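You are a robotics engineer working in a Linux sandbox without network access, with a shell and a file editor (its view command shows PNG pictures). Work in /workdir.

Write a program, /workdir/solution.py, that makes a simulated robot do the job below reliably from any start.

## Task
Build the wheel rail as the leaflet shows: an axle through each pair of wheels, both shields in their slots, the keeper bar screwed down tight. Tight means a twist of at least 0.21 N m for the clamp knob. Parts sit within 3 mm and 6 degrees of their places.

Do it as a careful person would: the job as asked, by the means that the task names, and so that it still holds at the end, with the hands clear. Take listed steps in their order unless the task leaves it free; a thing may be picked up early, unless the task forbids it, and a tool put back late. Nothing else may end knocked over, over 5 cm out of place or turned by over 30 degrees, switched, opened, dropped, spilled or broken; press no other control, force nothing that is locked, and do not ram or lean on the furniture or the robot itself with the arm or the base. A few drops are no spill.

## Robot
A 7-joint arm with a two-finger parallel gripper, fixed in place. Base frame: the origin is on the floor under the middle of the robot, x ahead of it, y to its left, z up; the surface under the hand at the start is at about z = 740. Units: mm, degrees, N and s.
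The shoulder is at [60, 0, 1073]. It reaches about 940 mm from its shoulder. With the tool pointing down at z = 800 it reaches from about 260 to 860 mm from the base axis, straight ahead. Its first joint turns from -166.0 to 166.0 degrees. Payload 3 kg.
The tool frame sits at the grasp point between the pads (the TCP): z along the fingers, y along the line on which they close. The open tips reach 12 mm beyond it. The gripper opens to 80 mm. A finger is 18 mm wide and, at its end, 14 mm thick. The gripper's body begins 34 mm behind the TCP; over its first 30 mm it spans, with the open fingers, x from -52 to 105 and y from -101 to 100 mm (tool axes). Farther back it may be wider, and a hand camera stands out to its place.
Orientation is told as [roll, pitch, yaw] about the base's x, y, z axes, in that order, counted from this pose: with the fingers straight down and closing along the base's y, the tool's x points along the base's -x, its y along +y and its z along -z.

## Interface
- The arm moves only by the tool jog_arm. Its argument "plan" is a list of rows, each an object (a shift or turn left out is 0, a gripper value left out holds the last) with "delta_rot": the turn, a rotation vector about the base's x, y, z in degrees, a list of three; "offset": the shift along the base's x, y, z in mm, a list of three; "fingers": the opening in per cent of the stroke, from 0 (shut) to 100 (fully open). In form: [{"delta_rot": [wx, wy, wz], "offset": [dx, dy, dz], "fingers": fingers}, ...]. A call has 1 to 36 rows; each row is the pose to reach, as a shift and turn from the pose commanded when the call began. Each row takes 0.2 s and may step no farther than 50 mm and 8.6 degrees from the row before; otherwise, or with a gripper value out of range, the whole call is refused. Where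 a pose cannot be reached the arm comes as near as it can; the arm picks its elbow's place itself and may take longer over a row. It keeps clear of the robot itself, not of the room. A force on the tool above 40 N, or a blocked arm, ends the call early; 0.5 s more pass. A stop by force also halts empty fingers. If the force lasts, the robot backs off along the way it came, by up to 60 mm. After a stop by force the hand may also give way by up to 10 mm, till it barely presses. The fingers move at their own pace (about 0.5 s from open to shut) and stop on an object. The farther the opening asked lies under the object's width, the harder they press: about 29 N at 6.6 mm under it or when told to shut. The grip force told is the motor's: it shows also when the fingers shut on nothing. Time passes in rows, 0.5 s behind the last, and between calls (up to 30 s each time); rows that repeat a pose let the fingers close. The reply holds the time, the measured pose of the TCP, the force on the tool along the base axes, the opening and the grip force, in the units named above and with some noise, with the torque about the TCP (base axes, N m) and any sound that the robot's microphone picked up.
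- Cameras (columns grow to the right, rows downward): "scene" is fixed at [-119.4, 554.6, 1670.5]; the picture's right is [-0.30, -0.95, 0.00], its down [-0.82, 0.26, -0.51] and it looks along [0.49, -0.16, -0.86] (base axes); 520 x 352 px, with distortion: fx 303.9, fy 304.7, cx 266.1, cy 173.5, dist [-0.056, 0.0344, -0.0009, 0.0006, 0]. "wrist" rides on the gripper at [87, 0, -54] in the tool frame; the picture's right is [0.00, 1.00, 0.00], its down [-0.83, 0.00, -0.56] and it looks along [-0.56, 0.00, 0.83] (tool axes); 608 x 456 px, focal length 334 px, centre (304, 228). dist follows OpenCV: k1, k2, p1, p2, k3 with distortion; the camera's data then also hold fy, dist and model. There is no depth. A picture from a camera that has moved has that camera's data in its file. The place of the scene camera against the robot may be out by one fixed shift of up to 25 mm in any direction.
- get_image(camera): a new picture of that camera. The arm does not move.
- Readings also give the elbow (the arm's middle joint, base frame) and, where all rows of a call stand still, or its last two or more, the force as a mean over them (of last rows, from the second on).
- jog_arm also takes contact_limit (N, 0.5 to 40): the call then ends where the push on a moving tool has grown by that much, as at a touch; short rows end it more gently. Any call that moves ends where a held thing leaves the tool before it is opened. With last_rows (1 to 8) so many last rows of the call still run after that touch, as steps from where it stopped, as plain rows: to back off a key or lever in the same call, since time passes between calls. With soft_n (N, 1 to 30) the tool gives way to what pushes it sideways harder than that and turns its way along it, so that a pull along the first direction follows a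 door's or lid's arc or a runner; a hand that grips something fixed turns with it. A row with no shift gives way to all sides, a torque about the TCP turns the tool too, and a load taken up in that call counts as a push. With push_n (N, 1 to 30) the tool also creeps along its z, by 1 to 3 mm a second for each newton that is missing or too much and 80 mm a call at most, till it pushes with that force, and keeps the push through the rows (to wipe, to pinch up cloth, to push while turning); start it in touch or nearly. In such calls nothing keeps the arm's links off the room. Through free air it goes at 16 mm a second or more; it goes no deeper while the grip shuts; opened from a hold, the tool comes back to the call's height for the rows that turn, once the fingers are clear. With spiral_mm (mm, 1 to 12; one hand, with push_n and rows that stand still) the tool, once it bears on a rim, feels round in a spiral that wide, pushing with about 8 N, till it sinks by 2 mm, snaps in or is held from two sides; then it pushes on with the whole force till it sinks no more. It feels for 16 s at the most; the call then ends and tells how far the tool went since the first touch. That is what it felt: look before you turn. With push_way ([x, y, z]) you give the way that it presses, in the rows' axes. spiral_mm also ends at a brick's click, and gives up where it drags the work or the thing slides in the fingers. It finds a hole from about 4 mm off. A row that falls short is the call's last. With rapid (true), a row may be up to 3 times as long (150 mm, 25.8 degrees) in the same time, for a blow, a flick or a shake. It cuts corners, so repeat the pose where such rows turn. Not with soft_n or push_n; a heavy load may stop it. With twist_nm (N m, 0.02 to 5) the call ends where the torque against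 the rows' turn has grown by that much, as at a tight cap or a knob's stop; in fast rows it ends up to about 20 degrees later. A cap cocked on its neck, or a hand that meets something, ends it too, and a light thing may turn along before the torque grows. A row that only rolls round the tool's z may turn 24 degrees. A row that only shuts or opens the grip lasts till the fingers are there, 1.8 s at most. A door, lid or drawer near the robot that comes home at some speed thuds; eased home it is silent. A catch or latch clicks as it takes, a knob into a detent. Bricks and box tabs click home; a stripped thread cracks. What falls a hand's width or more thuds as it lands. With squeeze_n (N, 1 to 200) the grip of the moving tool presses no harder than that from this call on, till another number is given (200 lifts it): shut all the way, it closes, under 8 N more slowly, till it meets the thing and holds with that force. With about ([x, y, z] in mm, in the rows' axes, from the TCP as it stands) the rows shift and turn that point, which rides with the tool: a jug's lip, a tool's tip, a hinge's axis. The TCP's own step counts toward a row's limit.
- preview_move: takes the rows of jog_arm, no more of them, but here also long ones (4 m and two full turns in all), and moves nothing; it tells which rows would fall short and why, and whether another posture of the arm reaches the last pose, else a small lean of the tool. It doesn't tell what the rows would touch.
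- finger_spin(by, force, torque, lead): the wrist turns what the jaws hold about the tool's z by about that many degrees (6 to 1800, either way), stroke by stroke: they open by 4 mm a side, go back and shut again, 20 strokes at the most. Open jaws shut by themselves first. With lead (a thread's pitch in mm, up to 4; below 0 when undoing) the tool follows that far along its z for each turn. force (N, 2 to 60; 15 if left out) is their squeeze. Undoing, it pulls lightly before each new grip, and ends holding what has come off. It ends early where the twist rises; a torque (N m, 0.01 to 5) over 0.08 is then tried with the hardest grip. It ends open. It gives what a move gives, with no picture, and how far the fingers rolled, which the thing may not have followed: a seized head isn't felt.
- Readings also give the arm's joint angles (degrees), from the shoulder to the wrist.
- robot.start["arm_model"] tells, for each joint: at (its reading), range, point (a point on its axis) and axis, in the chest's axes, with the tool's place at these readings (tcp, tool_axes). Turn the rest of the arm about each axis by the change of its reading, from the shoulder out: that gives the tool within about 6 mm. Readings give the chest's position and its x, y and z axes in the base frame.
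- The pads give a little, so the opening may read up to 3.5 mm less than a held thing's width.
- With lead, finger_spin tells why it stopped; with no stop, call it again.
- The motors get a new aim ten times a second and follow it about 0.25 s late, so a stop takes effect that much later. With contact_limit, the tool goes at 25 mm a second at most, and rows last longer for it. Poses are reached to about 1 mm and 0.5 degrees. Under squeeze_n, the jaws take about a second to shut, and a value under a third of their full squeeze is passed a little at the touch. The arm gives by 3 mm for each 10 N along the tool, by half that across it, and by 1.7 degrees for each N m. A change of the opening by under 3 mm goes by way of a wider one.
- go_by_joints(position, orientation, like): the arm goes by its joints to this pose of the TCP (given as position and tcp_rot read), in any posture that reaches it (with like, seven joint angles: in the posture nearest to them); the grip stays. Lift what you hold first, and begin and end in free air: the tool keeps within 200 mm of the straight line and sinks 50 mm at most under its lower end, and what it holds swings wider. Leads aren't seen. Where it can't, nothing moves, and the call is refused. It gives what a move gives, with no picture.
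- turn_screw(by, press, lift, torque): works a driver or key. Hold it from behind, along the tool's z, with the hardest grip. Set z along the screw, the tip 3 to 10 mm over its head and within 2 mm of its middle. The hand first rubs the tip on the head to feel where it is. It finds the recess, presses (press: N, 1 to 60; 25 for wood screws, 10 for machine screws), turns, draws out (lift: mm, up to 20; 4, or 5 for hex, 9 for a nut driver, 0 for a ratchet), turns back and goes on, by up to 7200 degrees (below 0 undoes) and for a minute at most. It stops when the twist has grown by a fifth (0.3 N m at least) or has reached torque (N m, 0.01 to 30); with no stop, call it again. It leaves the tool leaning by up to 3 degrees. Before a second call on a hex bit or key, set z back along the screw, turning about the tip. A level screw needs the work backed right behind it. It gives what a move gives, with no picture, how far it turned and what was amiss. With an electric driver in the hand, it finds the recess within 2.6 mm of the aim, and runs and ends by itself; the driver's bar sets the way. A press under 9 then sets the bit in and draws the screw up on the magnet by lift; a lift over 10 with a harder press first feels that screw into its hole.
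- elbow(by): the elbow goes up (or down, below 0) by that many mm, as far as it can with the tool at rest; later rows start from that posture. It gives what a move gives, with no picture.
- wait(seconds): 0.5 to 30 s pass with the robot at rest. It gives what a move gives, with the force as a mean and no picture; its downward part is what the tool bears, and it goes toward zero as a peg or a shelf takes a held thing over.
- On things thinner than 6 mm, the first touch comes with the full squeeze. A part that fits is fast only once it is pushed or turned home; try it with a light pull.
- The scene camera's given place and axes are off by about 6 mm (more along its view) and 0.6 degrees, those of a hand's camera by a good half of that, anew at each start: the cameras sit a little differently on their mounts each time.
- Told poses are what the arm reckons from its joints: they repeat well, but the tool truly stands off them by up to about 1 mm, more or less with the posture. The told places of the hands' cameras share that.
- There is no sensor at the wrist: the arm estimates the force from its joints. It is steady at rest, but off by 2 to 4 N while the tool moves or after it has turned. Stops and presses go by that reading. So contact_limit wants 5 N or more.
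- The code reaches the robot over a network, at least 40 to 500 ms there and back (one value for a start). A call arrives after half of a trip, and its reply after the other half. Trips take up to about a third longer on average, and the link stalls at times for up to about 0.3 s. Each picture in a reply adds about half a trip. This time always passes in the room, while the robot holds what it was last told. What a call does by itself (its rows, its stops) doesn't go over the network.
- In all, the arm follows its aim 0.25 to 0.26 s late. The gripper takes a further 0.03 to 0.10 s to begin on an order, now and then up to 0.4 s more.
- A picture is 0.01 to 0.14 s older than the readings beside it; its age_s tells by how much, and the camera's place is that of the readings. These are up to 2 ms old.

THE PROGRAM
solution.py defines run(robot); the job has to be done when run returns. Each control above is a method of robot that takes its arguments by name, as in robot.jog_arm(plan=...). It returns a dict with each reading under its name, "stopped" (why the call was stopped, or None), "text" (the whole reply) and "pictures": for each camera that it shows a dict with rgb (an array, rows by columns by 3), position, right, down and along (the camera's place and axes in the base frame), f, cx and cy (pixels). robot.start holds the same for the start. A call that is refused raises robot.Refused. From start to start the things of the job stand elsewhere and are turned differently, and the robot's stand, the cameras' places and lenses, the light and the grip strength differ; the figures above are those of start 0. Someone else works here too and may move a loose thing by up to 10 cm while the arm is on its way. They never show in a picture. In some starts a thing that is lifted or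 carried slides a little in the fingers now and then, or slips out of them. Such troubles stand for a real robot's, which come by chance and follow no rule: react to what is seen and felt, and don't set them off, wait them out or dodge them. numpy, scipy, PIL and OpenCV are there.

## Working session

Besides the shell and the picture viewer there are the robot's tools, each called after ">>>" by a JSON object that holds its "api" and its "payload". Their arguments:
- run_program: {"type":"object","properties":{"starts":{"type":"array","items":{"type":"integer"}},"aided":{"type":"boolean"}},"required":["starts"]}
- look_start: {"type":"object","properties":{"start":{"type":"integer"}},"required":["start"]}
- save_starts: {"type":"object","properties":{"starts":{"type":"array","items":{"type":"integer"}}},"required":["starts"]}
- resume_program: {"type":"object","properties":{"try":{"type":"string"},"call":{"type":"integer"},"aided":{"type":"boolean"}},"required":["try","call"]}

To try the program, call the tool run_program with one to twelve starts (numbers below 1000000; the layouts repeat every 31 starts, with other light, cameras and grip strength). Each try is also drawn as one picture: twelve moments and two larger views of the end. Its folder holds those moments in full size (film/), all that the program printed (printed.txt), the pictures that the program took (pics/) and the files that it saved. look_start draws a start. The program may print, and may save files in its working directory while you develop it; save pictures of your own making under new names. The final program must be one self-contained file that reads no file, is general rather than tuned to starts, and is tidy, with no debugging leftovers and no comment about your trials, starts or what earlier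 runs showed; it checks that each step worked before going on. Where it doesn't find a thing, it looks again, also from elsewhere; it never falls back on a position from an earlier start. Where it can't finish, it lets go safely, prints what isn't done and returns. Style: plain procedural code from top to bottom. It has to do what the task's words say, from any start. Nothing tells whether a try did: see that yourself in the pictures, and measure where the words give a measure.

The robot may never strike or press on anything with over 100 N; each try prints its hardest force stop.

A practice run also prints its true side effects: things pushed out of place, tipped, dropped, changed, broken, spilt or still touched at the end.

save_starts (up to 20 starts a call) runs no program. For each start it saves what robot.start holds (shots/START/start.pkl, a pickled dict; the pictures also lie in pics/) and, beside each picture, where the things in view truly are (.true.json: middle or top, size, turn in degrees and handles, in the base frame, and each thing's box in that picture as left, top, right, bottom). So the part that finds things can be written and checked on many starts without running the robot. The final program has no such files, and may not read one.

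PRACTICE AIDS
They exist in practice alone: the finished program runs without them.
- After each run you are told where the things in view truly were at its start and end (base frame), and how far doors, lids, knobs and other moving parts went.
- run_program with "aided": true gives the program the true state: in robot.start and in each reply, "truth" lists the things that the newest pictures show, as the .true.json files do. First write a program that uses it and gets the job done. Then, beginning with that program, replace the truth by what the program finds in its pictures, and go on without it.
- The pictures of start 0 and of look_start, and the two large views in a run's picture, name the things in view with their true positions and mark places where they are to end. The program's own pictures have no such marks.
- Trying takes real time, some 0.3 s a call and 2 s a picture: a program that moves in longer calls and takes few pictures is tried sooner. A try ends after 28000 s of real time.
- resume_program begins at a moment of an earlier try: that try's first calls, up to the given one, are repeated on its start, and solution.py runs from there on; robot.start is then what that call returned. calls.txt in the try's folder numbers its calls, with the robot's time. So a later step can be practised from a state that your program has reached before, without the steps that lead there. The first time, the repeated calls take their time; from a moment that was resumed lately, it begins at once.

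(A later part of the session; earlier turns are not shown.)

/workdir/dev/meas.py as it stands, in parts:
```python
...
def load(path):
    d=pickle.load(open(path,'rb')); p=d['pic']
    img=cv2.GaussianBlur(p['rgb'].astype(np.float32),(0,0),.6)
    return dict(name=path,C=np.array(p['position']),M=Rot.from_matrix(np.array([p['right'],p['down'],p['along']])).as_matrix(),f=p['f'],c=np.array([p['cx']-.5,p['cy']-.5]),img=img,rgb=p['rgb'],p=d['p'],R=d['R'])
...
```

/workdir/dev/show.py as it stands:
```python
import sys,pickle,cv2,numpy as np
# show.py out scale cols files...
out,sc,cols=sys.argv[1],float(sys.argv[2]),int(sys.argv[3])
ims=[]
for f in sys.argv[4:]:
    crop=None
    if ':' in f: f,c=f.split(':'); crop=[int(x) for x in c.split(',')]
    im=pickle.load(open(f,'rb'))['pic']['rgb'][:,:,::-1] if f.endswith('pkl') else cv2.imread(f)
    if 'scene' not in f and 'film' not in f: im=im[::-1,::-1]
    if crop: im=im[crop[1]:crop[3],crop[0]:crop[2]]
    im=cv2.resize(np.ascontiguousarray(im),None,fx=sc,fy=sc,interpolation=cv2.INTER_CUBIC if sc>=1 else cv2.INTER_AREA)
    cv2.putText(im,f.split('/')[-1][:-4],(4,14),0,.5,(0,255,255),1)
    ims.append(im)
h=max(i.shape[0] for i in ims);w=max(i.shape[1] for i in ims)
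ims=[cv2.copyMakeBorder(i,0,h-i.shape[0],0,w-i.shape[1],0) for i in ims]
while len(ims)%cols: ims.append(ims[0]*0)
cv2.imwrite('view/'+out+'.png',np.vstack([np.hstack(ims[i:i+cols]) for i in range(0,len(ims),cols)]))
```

View /workdir/view/a.png

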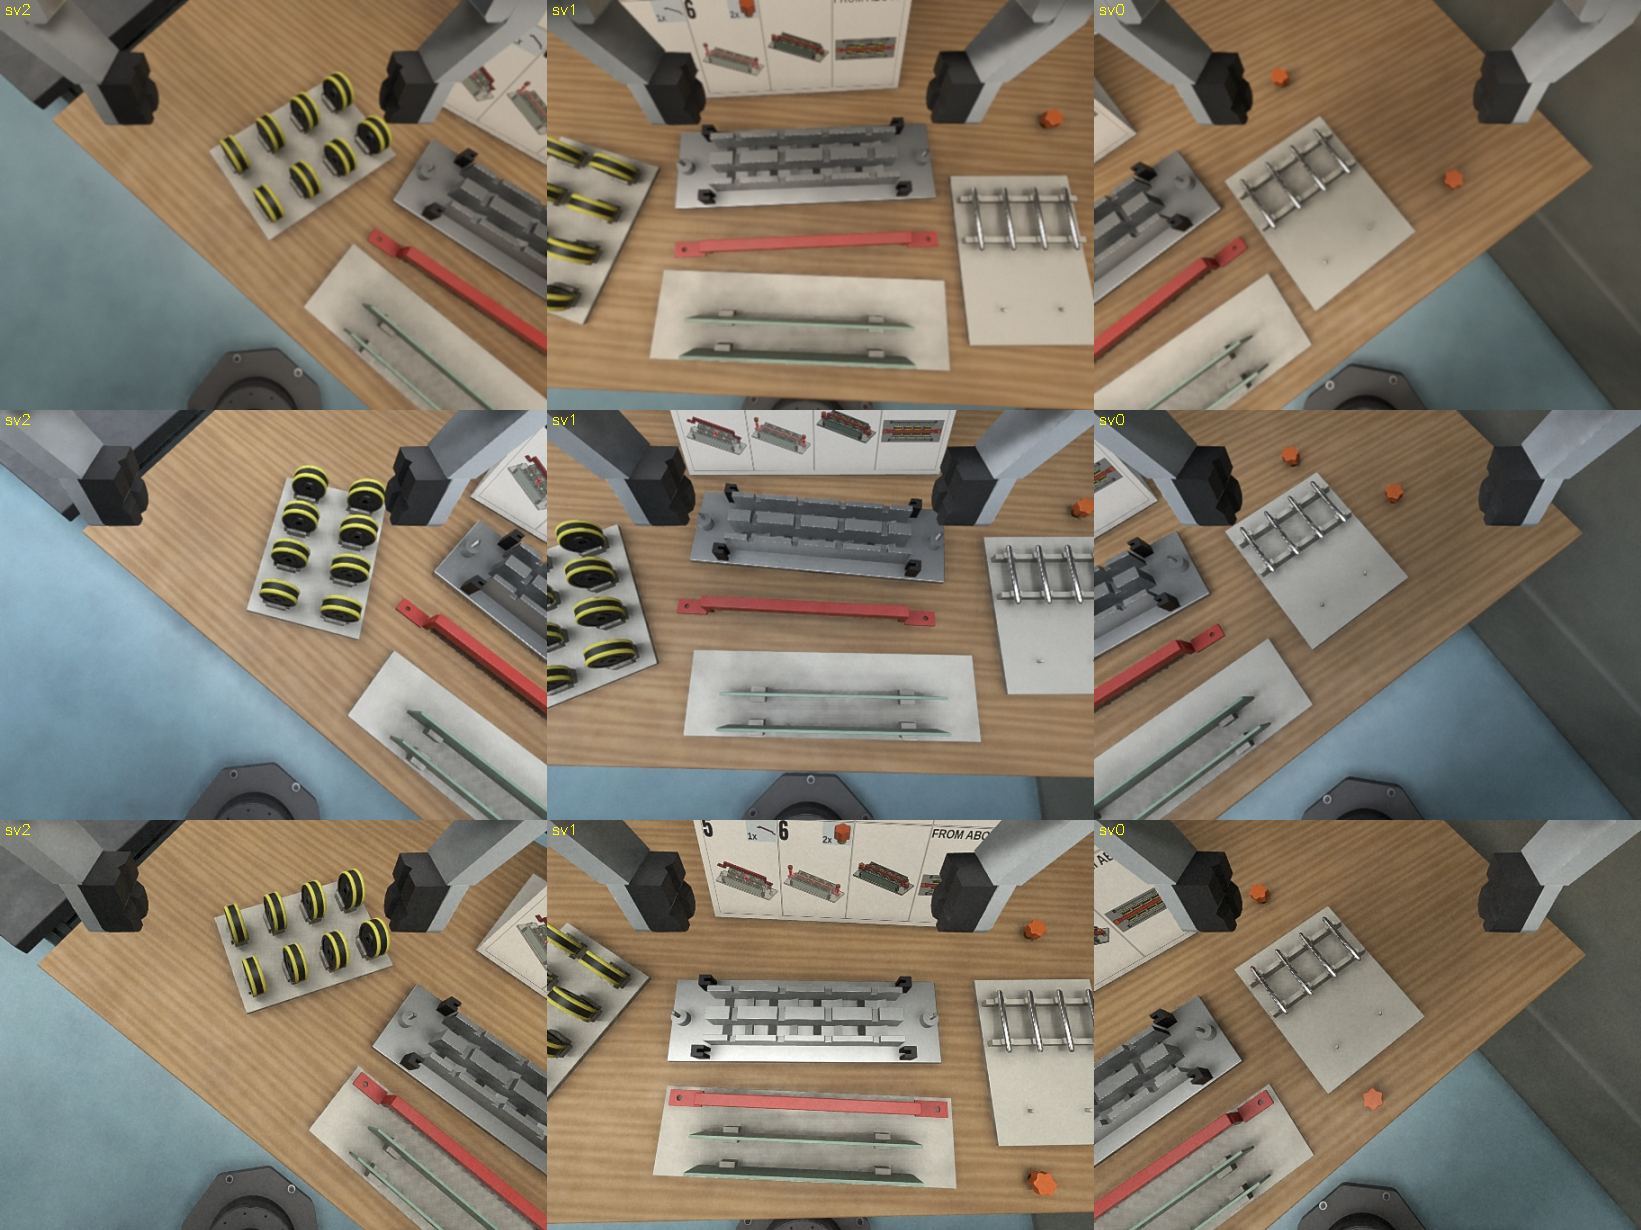

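View /workdir/start0/pics/000_scene.png

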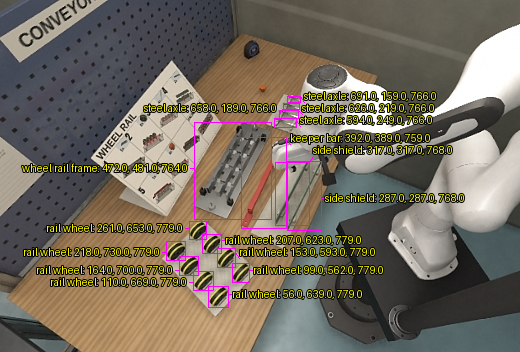

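```bash
cd /workdir && ls runs/006_start2/*.pkl runs/008_start2/*.pkl runs/011_start2/*.pkl | xargs -n1 basename | tr '\n' ' '; python dev/show.py a 0.9 3 runs/006_start2/w{0,1,2}.pkl runs/008_start2/{wh0,ax1,sh0,ke,kn1}.pkl runs/006_start2/a0.pkl; tail -30 runs/011_start2/printed.txt | cut -c1-170
```

```text
a0.pkl a1.pkl a2.pkl a3.pkl b0.pkl b1.pkl b2.pkl b3.pkl b4.pkl f0.pkl f1.pkl f2.pkl f3.pkl f4.pkl f5.pkl f6.pkl f7.pkl f8.pkl f9.pkl k0.pkl leaf1.pkl leaf2.pkl leaf3.pkl w0.pkl w1.pkl w2.pkl w3.pkl ax0.pkl ax1.pkl ax2.pkl ax3.pkl ax4.pkl ke.pkl ke1.pkl ke2.pkl kn0.pkl kn1.pkl kn2.pkl sh0.pkl sh1.pkl wh0.pkl wh1.pkl wh2.pkl k0.pkl k1.pkl k2.pkl k3.pkl k4.pkl s11.pkl s5.pkl turn10 202.2 [177.7   0.2 800.3] 110.3 [-1.6 -0.6  1. ] 0.23 24.8 []
turn11 207.0 [177.7   0.2 800.2] 110.3 [-0.  -1.7  0. ] -0.03 24.8 []
turn12 211.8 [177.6   0.3 800.4] 110.3 [ 1.4 -2.3  4.8] -0.09 24.5 []
turn13 216.2 [177.3   0.4 799.1] 110.4 [ 0.2  0.5 -1.2] 0.2 24.8 []
turn14 221.1 [177.3   0.4 799.2] 110.2 [-0.4  1.4  0.8] 0.17 24.8 []
turn15 225.7 [177.8   0.2 799.3] 110.4 [ 3.5 -0.8 -1.3] -0.04 24.8 []
turn16 230.7 [177.8   0.2 799.5] 110.3 [ 4.5 -0.1 -1.6] 0.0 24.5 []
turn17 235.4 [177.7   0.2 798.9] 110.5 [ 0.3 -1.6  2.2] -0.03 24.8 []
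turn18 240.1 [177.5   0.2 798.8] 110.4 [-1.3 -0.7  0.2] 0.03 24.8 []
turn19 244.8 [177.4   0.3 798.8] 110.3 [-2.3  0.4  2.7] 0.12 24.5 []
turn20 249.6 [177.4   0.5 797.6] 110.2 [ 0.9  1.1 -0.4] 0.06 24.8 []
turn21 254.3 [177.7   0.5 797.9] 110.3 [ 2.4  0.6 -0.9] 0.14 24.8 []
turn22 259.9 [177.6   0.6 798.3] 110.2 [1.  1.2 2.7] 0.23 24.5 []
turn23 264.6 [177.6   0.6 797.6] 110.1 [3.5 3.3 2. ] -0.06 24.8 []
turn24 269.5 [177.4   0.6 797.7] 110.5 [1.5 2.  3. ] 0.29 24.8 []
turn25 274.1 [177.7   0.3 796.9] 110.3 [ 3.   3.3 -1. ] 0.06 24.8 []
turn26 278.9 [177.4   0.5 796.9] 110.5 [2.4 3.3 1.4] 0.18 24.8 []
turn27 283.4 [177.5   0.4 796.6] 110.1 [1.3 3.8 1.1] -0.04 24.8 []
turn28 288.1 [177.5   0.5 796.3] 110.2 [-0.6  0.8  2.4] -0.04 24.8 []
turn29 292.9 [177.6   0.4 796.4] 110.3 [4.6 2.3 1.3] 0.13 24.8 []
turn30 297.6 [177.4   0.5 795.9] 110.4 [-0.1 -1.3  1.2] 0.15 24.8 []
turn31 302.3 [177.2   0.3 796. ] 110.5 [ 0.2  0.4 -0.6] 0.18 24.8 []
turn32 306.6 [177.1   0.4 796. ] 110.3 [-0.6  2.  -1. ] 0.02 24.8 []
turn33 311.4 [177.1   0.9 795.9] 110.0 [-1.7  1.1  2.6] 0.11 24.8 []
turn34 316.3 [177.6   0.6 795.3] 110.1 [ 3.3  3.  -0.2] -0.07 24.8 []
turn35 321.0 [177.6   0.5 795.3] 110.3 [ 1.2  3.1 -0.6] 0.18 24.8 []
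turn36 326.1 [177.3   0.5 794.9] 129.6 [-0.1 -1.9  2.7] -0.42 24.8 ['stopped in row 6: the torque grew by the amount asked; the commanded p']
open 327.2 [177.3   0.3 794.8] 130.3 [1.2 0.1 0.3] 0.06 31.7 []
shut 328.5 [177.3   0.2 794.9] 130.2 [1.  1.2 0.9] 0.2 24.8 []
129.0 0.45 24.8 [] | 126.9 0.32 24.8 [] | 125.2 0.52 24.8 [] | 123.3 0.4 24.8 [] | 121.3 0.54 24.8 [] | 119.4 0.55 24.8 [] | 117.5 0.54 24.8 [] | 115.2 0.58 25.2 [] | 113
```

View /workdir/view/a.png

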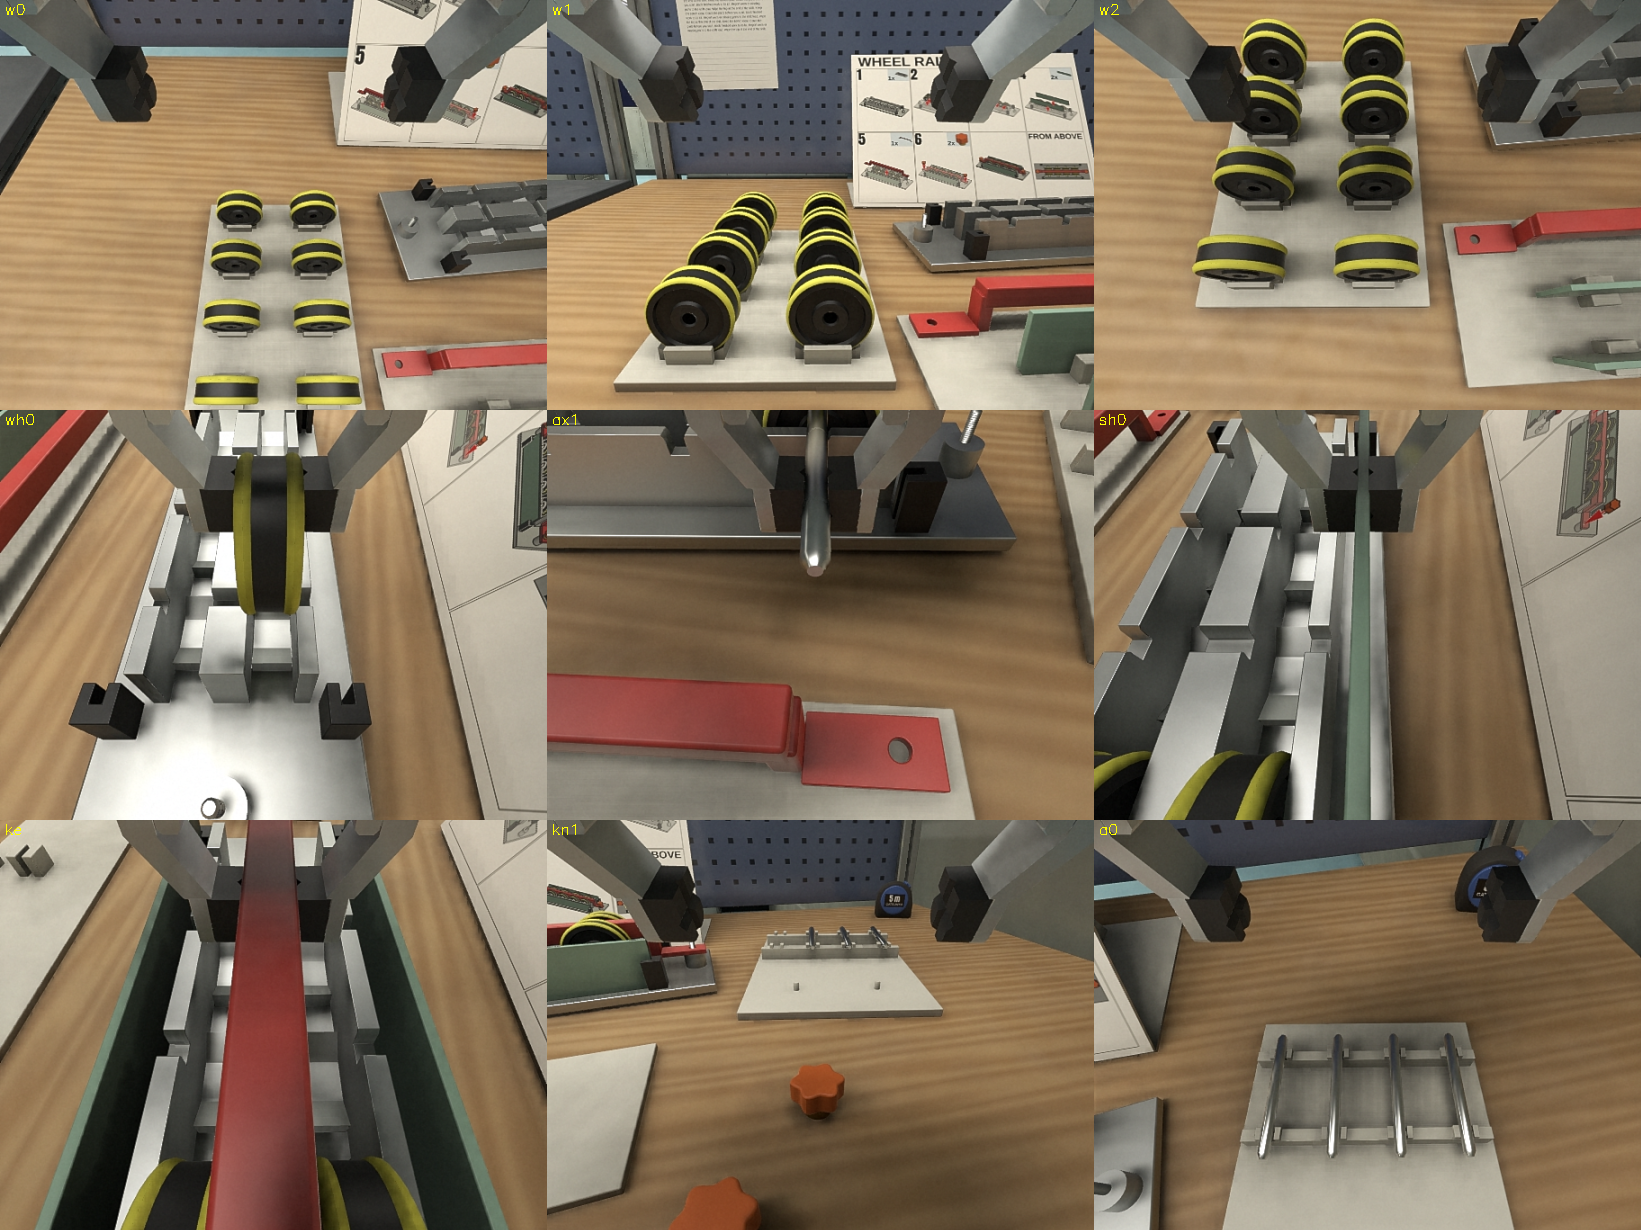

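```bash
cd /workdir && python dev/show.py a 3 2 runs/006_start2/w1.pkl:90,280,360,430 runs/006_start2/w3.pkl:170,200,440,350 runs/008_start2/wh2.pkl:170,100,440,250 runs/011_start2/k1.pkl:170,20,440,170 runs/008_start2/kn1.pkl:170,200,440,350 runs/008_start2/ax0.pkl:170,50,440,200 runs/008_start2/ke2.pkl:170,100,440,250 runs/011_start2/k4.pkl:170,100,440,250; tail -1 runs/011_start2/printed.txt
```

```text
129.0 0.45 24.8 [] | 126.9 0.32 24.8 [] | 125.2 0.52 24.8 [] | 123.3 0.4 24.8 [] | 121.3 0.54 24.8 [] | 119.4 0.55 24.8 [] | 117.5 0.54 24.8 [] | 115.2 0.58 25.2 [] | 113.5 0.45 25.2 [] | 111.4 0.64 25.6 [] | 109.3 0.59 25.6 [] | 107.2 0.6 25.9 [] | 105.4 0.63 26.3 [] | 103.3 0.48 26.6 [] | open 348.7 [177.1   0.4 794.6] 102.2 [ 3.5 -3.6  0.3] 0.14 31.7 []
```

View /workdir/view/a.png

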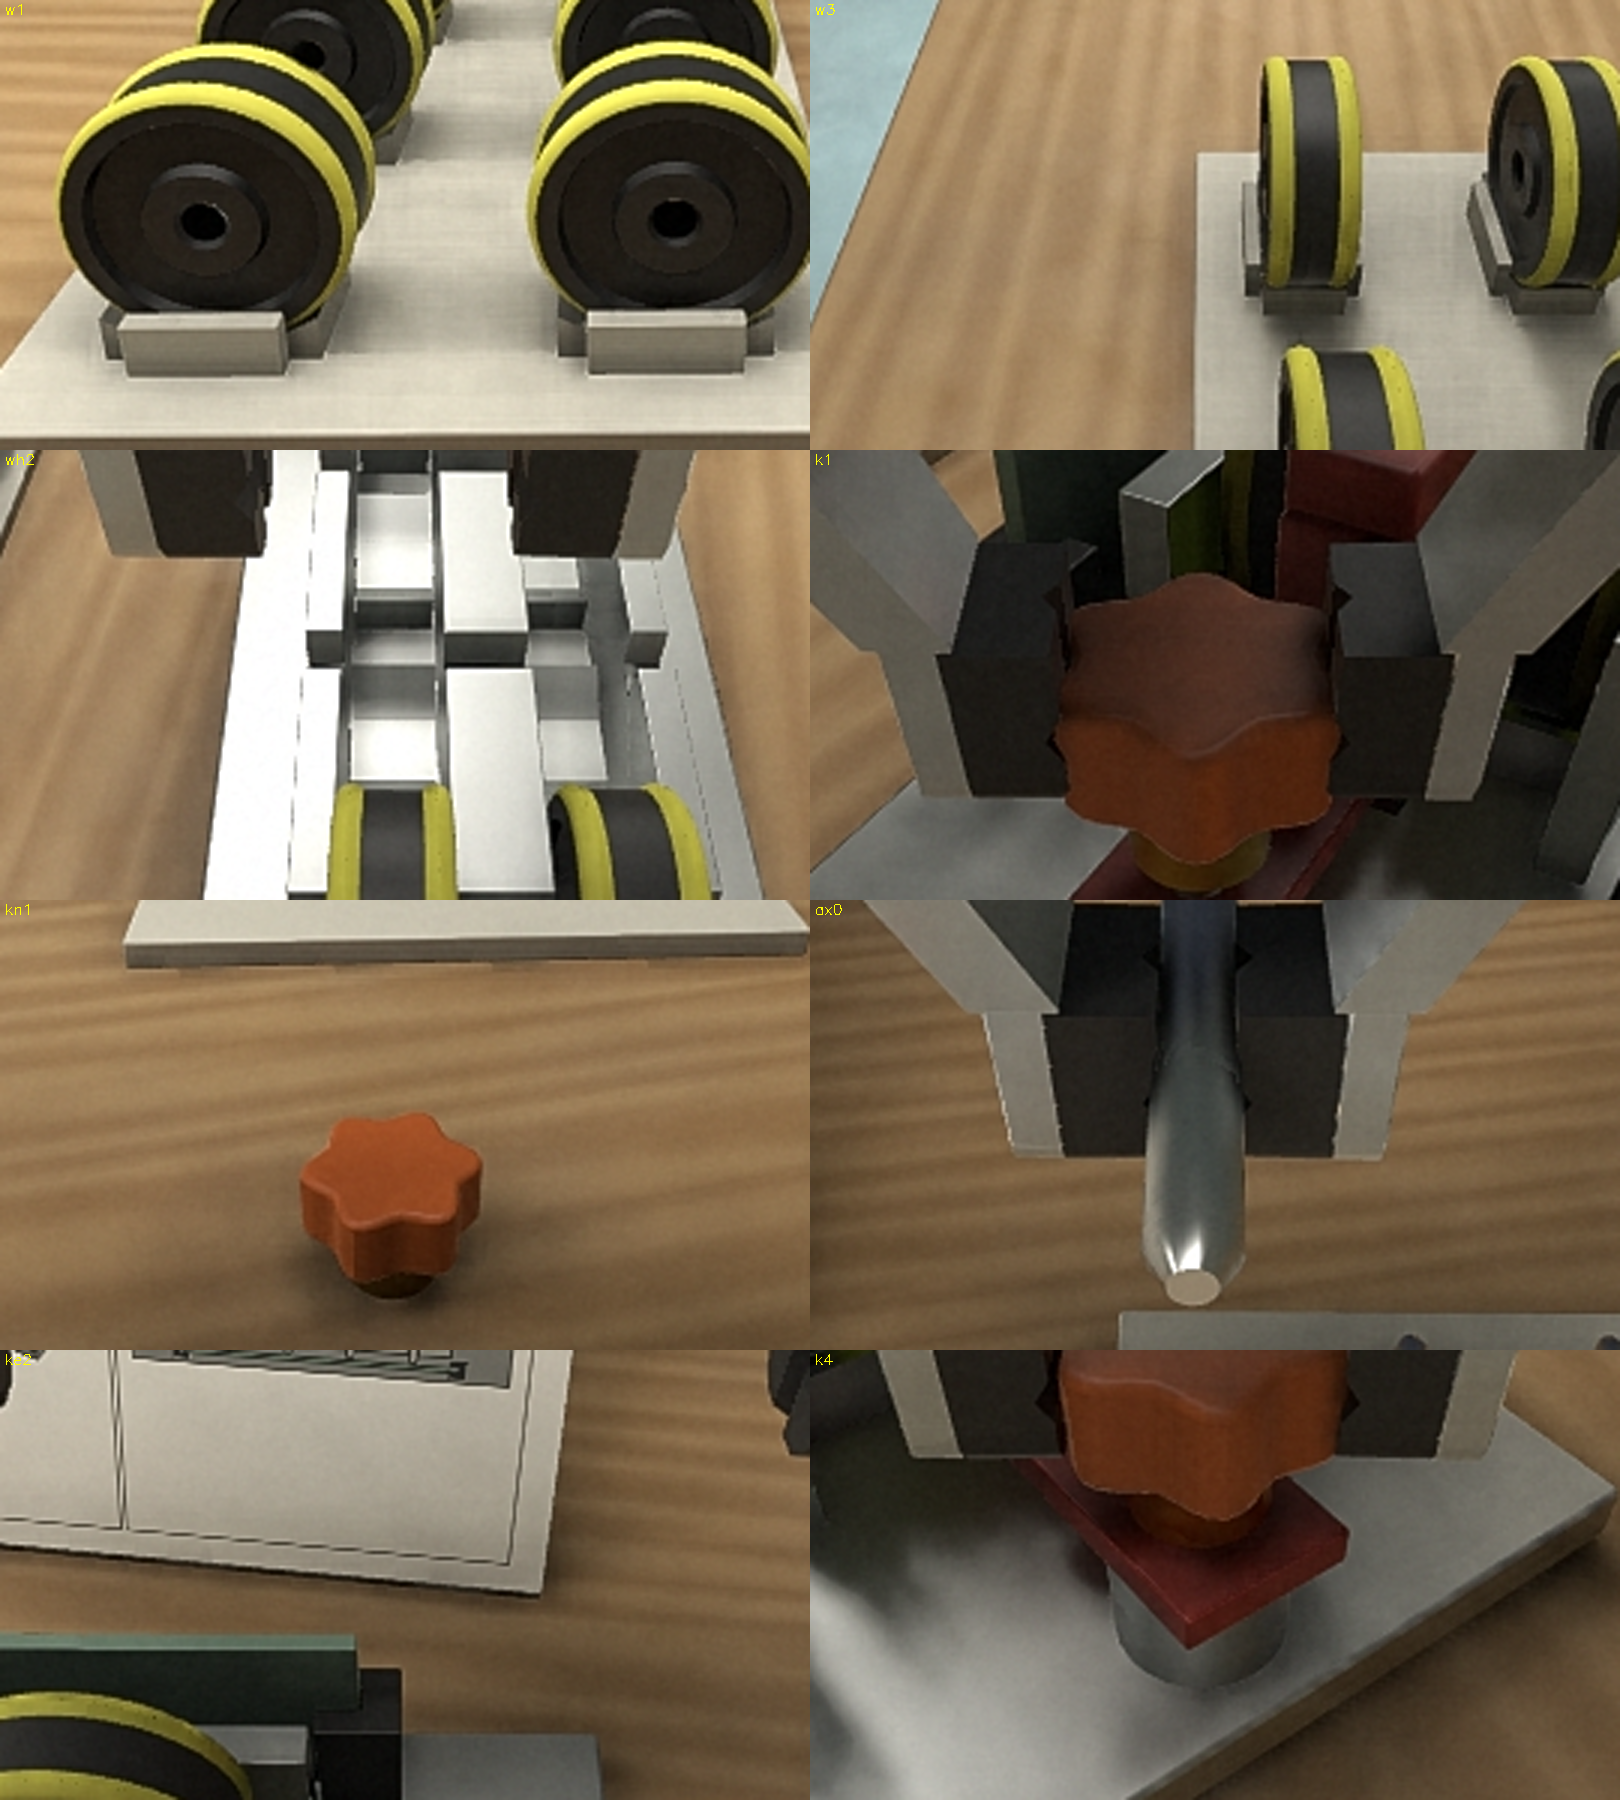

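```bash
cd /workdir && cat > dev/t.py <<'E'
import pickle,numpy as np,cv2,glob
ims=[]
for s in (0,4,5,9,12,15,20,26):
    H=0
    for i in range(3):
        d=pickle.load(open(f'runs/012_start{s}/sv{i}.pkl','rb'))
        L=np.log(cv2.GaussianBlur(d['pic']['rgb'].astype('f'),(0,0),.8)+8)
        u,v=L[...,0]-L[...,1],L[...,2]-L[...,1]
        H=H+np.histogram2d(v.ravel(),u.ravel(),(np.arange(-1.2,.4,.01),np.arange(-.5,1.1,.01)))[0]
    im=cv2.applyColorMap((np.log1p(H)*28).clip(0,255).astype('B'),cv2.COLORMAP_TURBO);im=cv2.resize(im,None,fx=2.5,fy=2.5,interpolation=0)
    for k in np.arange(-1.2,1.2,.2):
        c=(255,255,255) if abs(k)<.01 else (110,110,110)
        cv2.line(im,(int((k+.5)*250),0),(int((k+.5)*250),400),c);cv2.line(im,(0,int((k+1.2)*250)),(400,int((k+1.2)*250)),c)
    ims.append(im)
cv2.imwrite('view/a.png',np.vstack([np.hstack(ims[:4]),np.hstack(ims[4:])]))
print({k:v for k,v in d['pic'].items() if k!='rgb'},d['p'],d['q'])
st=pickle.load(open('shots/3/start.pkl','rb'));print(st['arm_model'],st.keys())
for s in range(0,31,3):
    st=pickle.load(open(f'shots/{s}/start.pkl','rb'));w=st['pictures']['wrist'];print(s,st['position'],st['tcp_rot'],st['chest position'],w['f'],w['cx'],w['cy'],np.round(np.array(w['position'])-st['position'],1),np.round(w['along'],3),w['rgb'].shape, 'dist' in w)
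E
python dev/t.py; python dev/show.py b 0.33 8 shots/{0..30}/pics/000_wrist.png
```

```text
{'position': array([ 121.6,  453.3, 1180.5]), 'right': array([-0.9908,  0.135 , -0.0019]), 'down': array([0.1303, 0.9608, 0.2448]), 'along': array([ 0.0348,  0.2423, -0.9695]), 'f': 333.8, 'cx': 304.0, 'cy': 228.0, 'age_s': 0.09} [ 129.5  515.4 1100.6] [48.3, 8.3, 36.1, 102.9, -4.0, 90.5, 3.5]
{'at': [77.2, -19.1, -20.86, 135.39, -7.56, 62.8, 60.87], 'range': [[-164.0, 164.0], [-99.0, 99.0], [-164.0, 164.0], [6.0, 174.0], [-164.0, 164.0], [-33.0, 179.0], [-209.0, 119.0]], 'point': [[60.0, 0.0, 0.0], [60.0, 0.0, 0.0], [37.1, -100.8, 298.6], [81.9, -36.3, 323.8], [275.8, 289.3, 220.7], [275.8, 289.3, 220.7], [318.6, 366.1, 113.6]], 'axis': [[0.0, 0.0, 1.0], [-0.9752, 0.2215, 0.0], [-0.0725, -0.319, 0.945], [-0.8367, 0.5352, 0.1165], [0.4328, 0.7764, -0.458], [-0.8735, 0.4867, -0.0004], [-0.0002, -0.0011, -1.0]], 'slides': [False, False, False, False, False, False, False], 'tcp': [318.6, 366.0, 13.6], 'tool_axes': [[-1.0, -0.0001, 0.0002], [-0.0001, 1.0, -0.0011], [-0.0002, -0.0011, -1.0]]} dict_keys(['stopped', 'text', 'clock', 'position', 'tcp_rot', 'ft_force', 'torque', 'opening', 'grip_force', 'joint angles', 'elbow', 'chest position', 'chest axes', 'pictures', 'arm_model'])
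0 [252.2, 316.8, 1007.3] [0.0, 0.0, 0.0] [0.0, -0.1, 1073.1] 333.8 304.0 228.0 [-86.1   0.   53.5] [ 0.563  0.    -0.826] (456, 608, 3) False
3 [318.5, 366.0, 1086.4] [-0.1, 0.0, 0.0] [0.0, 0.0, 1073.1] 333.8 304.0 228.0 [-86.2   0.3  53.7] [ 0.562 -0.    -0.827] (456, 608, 3) False
6 [383.3, 297.6, 1017.5] [0.0, 0.0, 0.0] [-0.1, 0.0, 1073.0] 333.8 304.0 228.0 [-87.3   0.2  53.4] [ 0.562  0.001 -0.827] (456, 608, 3) False
9 [481.7, -59.0, 1039.4] [0.0, 0.0, 0.0] [-0.0, 0.1, 1072.9] 333.8 304.0 228.0 [-87.5   0.1  53.4] [ 0.562  0.001 -0.827] (456, 608, 3) False
12 [142.6, 405.6, 1092.8] [-0.2, 0.0, 0.1] [0.1, 0.0, 1072.7] 333.8 304.0 228.0 [-86.8  -0.7  53.4] [ 0.562 -0.001 -0.827] (456, 608, 3) False
15 [398.4, 392.4, 1038.7] [-0.1, 0.0, 0.0] [0.0, -0.0, 1072.8] 333.8 304.0 228.0 [-86.2   0.7  53.3] [ 0.563 -0.002 -0.827] (456, 608, 3) False
18 [422.8, 229.5, 1003.1] [0.0, 0.0, 0.0] [0.0, -0.1, 1073.0] 333.8 304.0 228.0 [-86.1  -0.4  53.6] [ 0.563  0.002 -0.827] (456, 608, 3) False
21 [116.1, 410.4, 1065.5] [0.0, 0.0, 0.0] [-0.1, -0.1, 1073.1] 333.8 304.0 228.0 [-85.9  -0.1  53.9] [ 0.561  0.    -0.828] (456, 608, 3) False
24 [186.4, 379.8, 1065.8] [0.0, 0.0, 0.1] [-0.0, 0.0, 1072.9] 333.8 304.0 228.0 [-86.8  -0.7  53.4] [ 0.561 -0.001 -0.828] (456, 608, 3) False
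27 [429.6, 225.8, 992.6] [0.0, 0.0, 0.1] [0.0, -0.1, 1073.1] 333.8 304.0 228.0 [-87.2   0.1  53.6] [ 0.563  0.    -0.826] (456, 608, 3) False
30 [46.0, 430.0, 1047.4] [-0.1, 0.0, 0.0] [0.1, 0.0, 1073.1] 333.8 304.0 228.0 [-85.9   1.   53.4] [ 0.562 -0.    -0.827] (456, 608, 3) False
```

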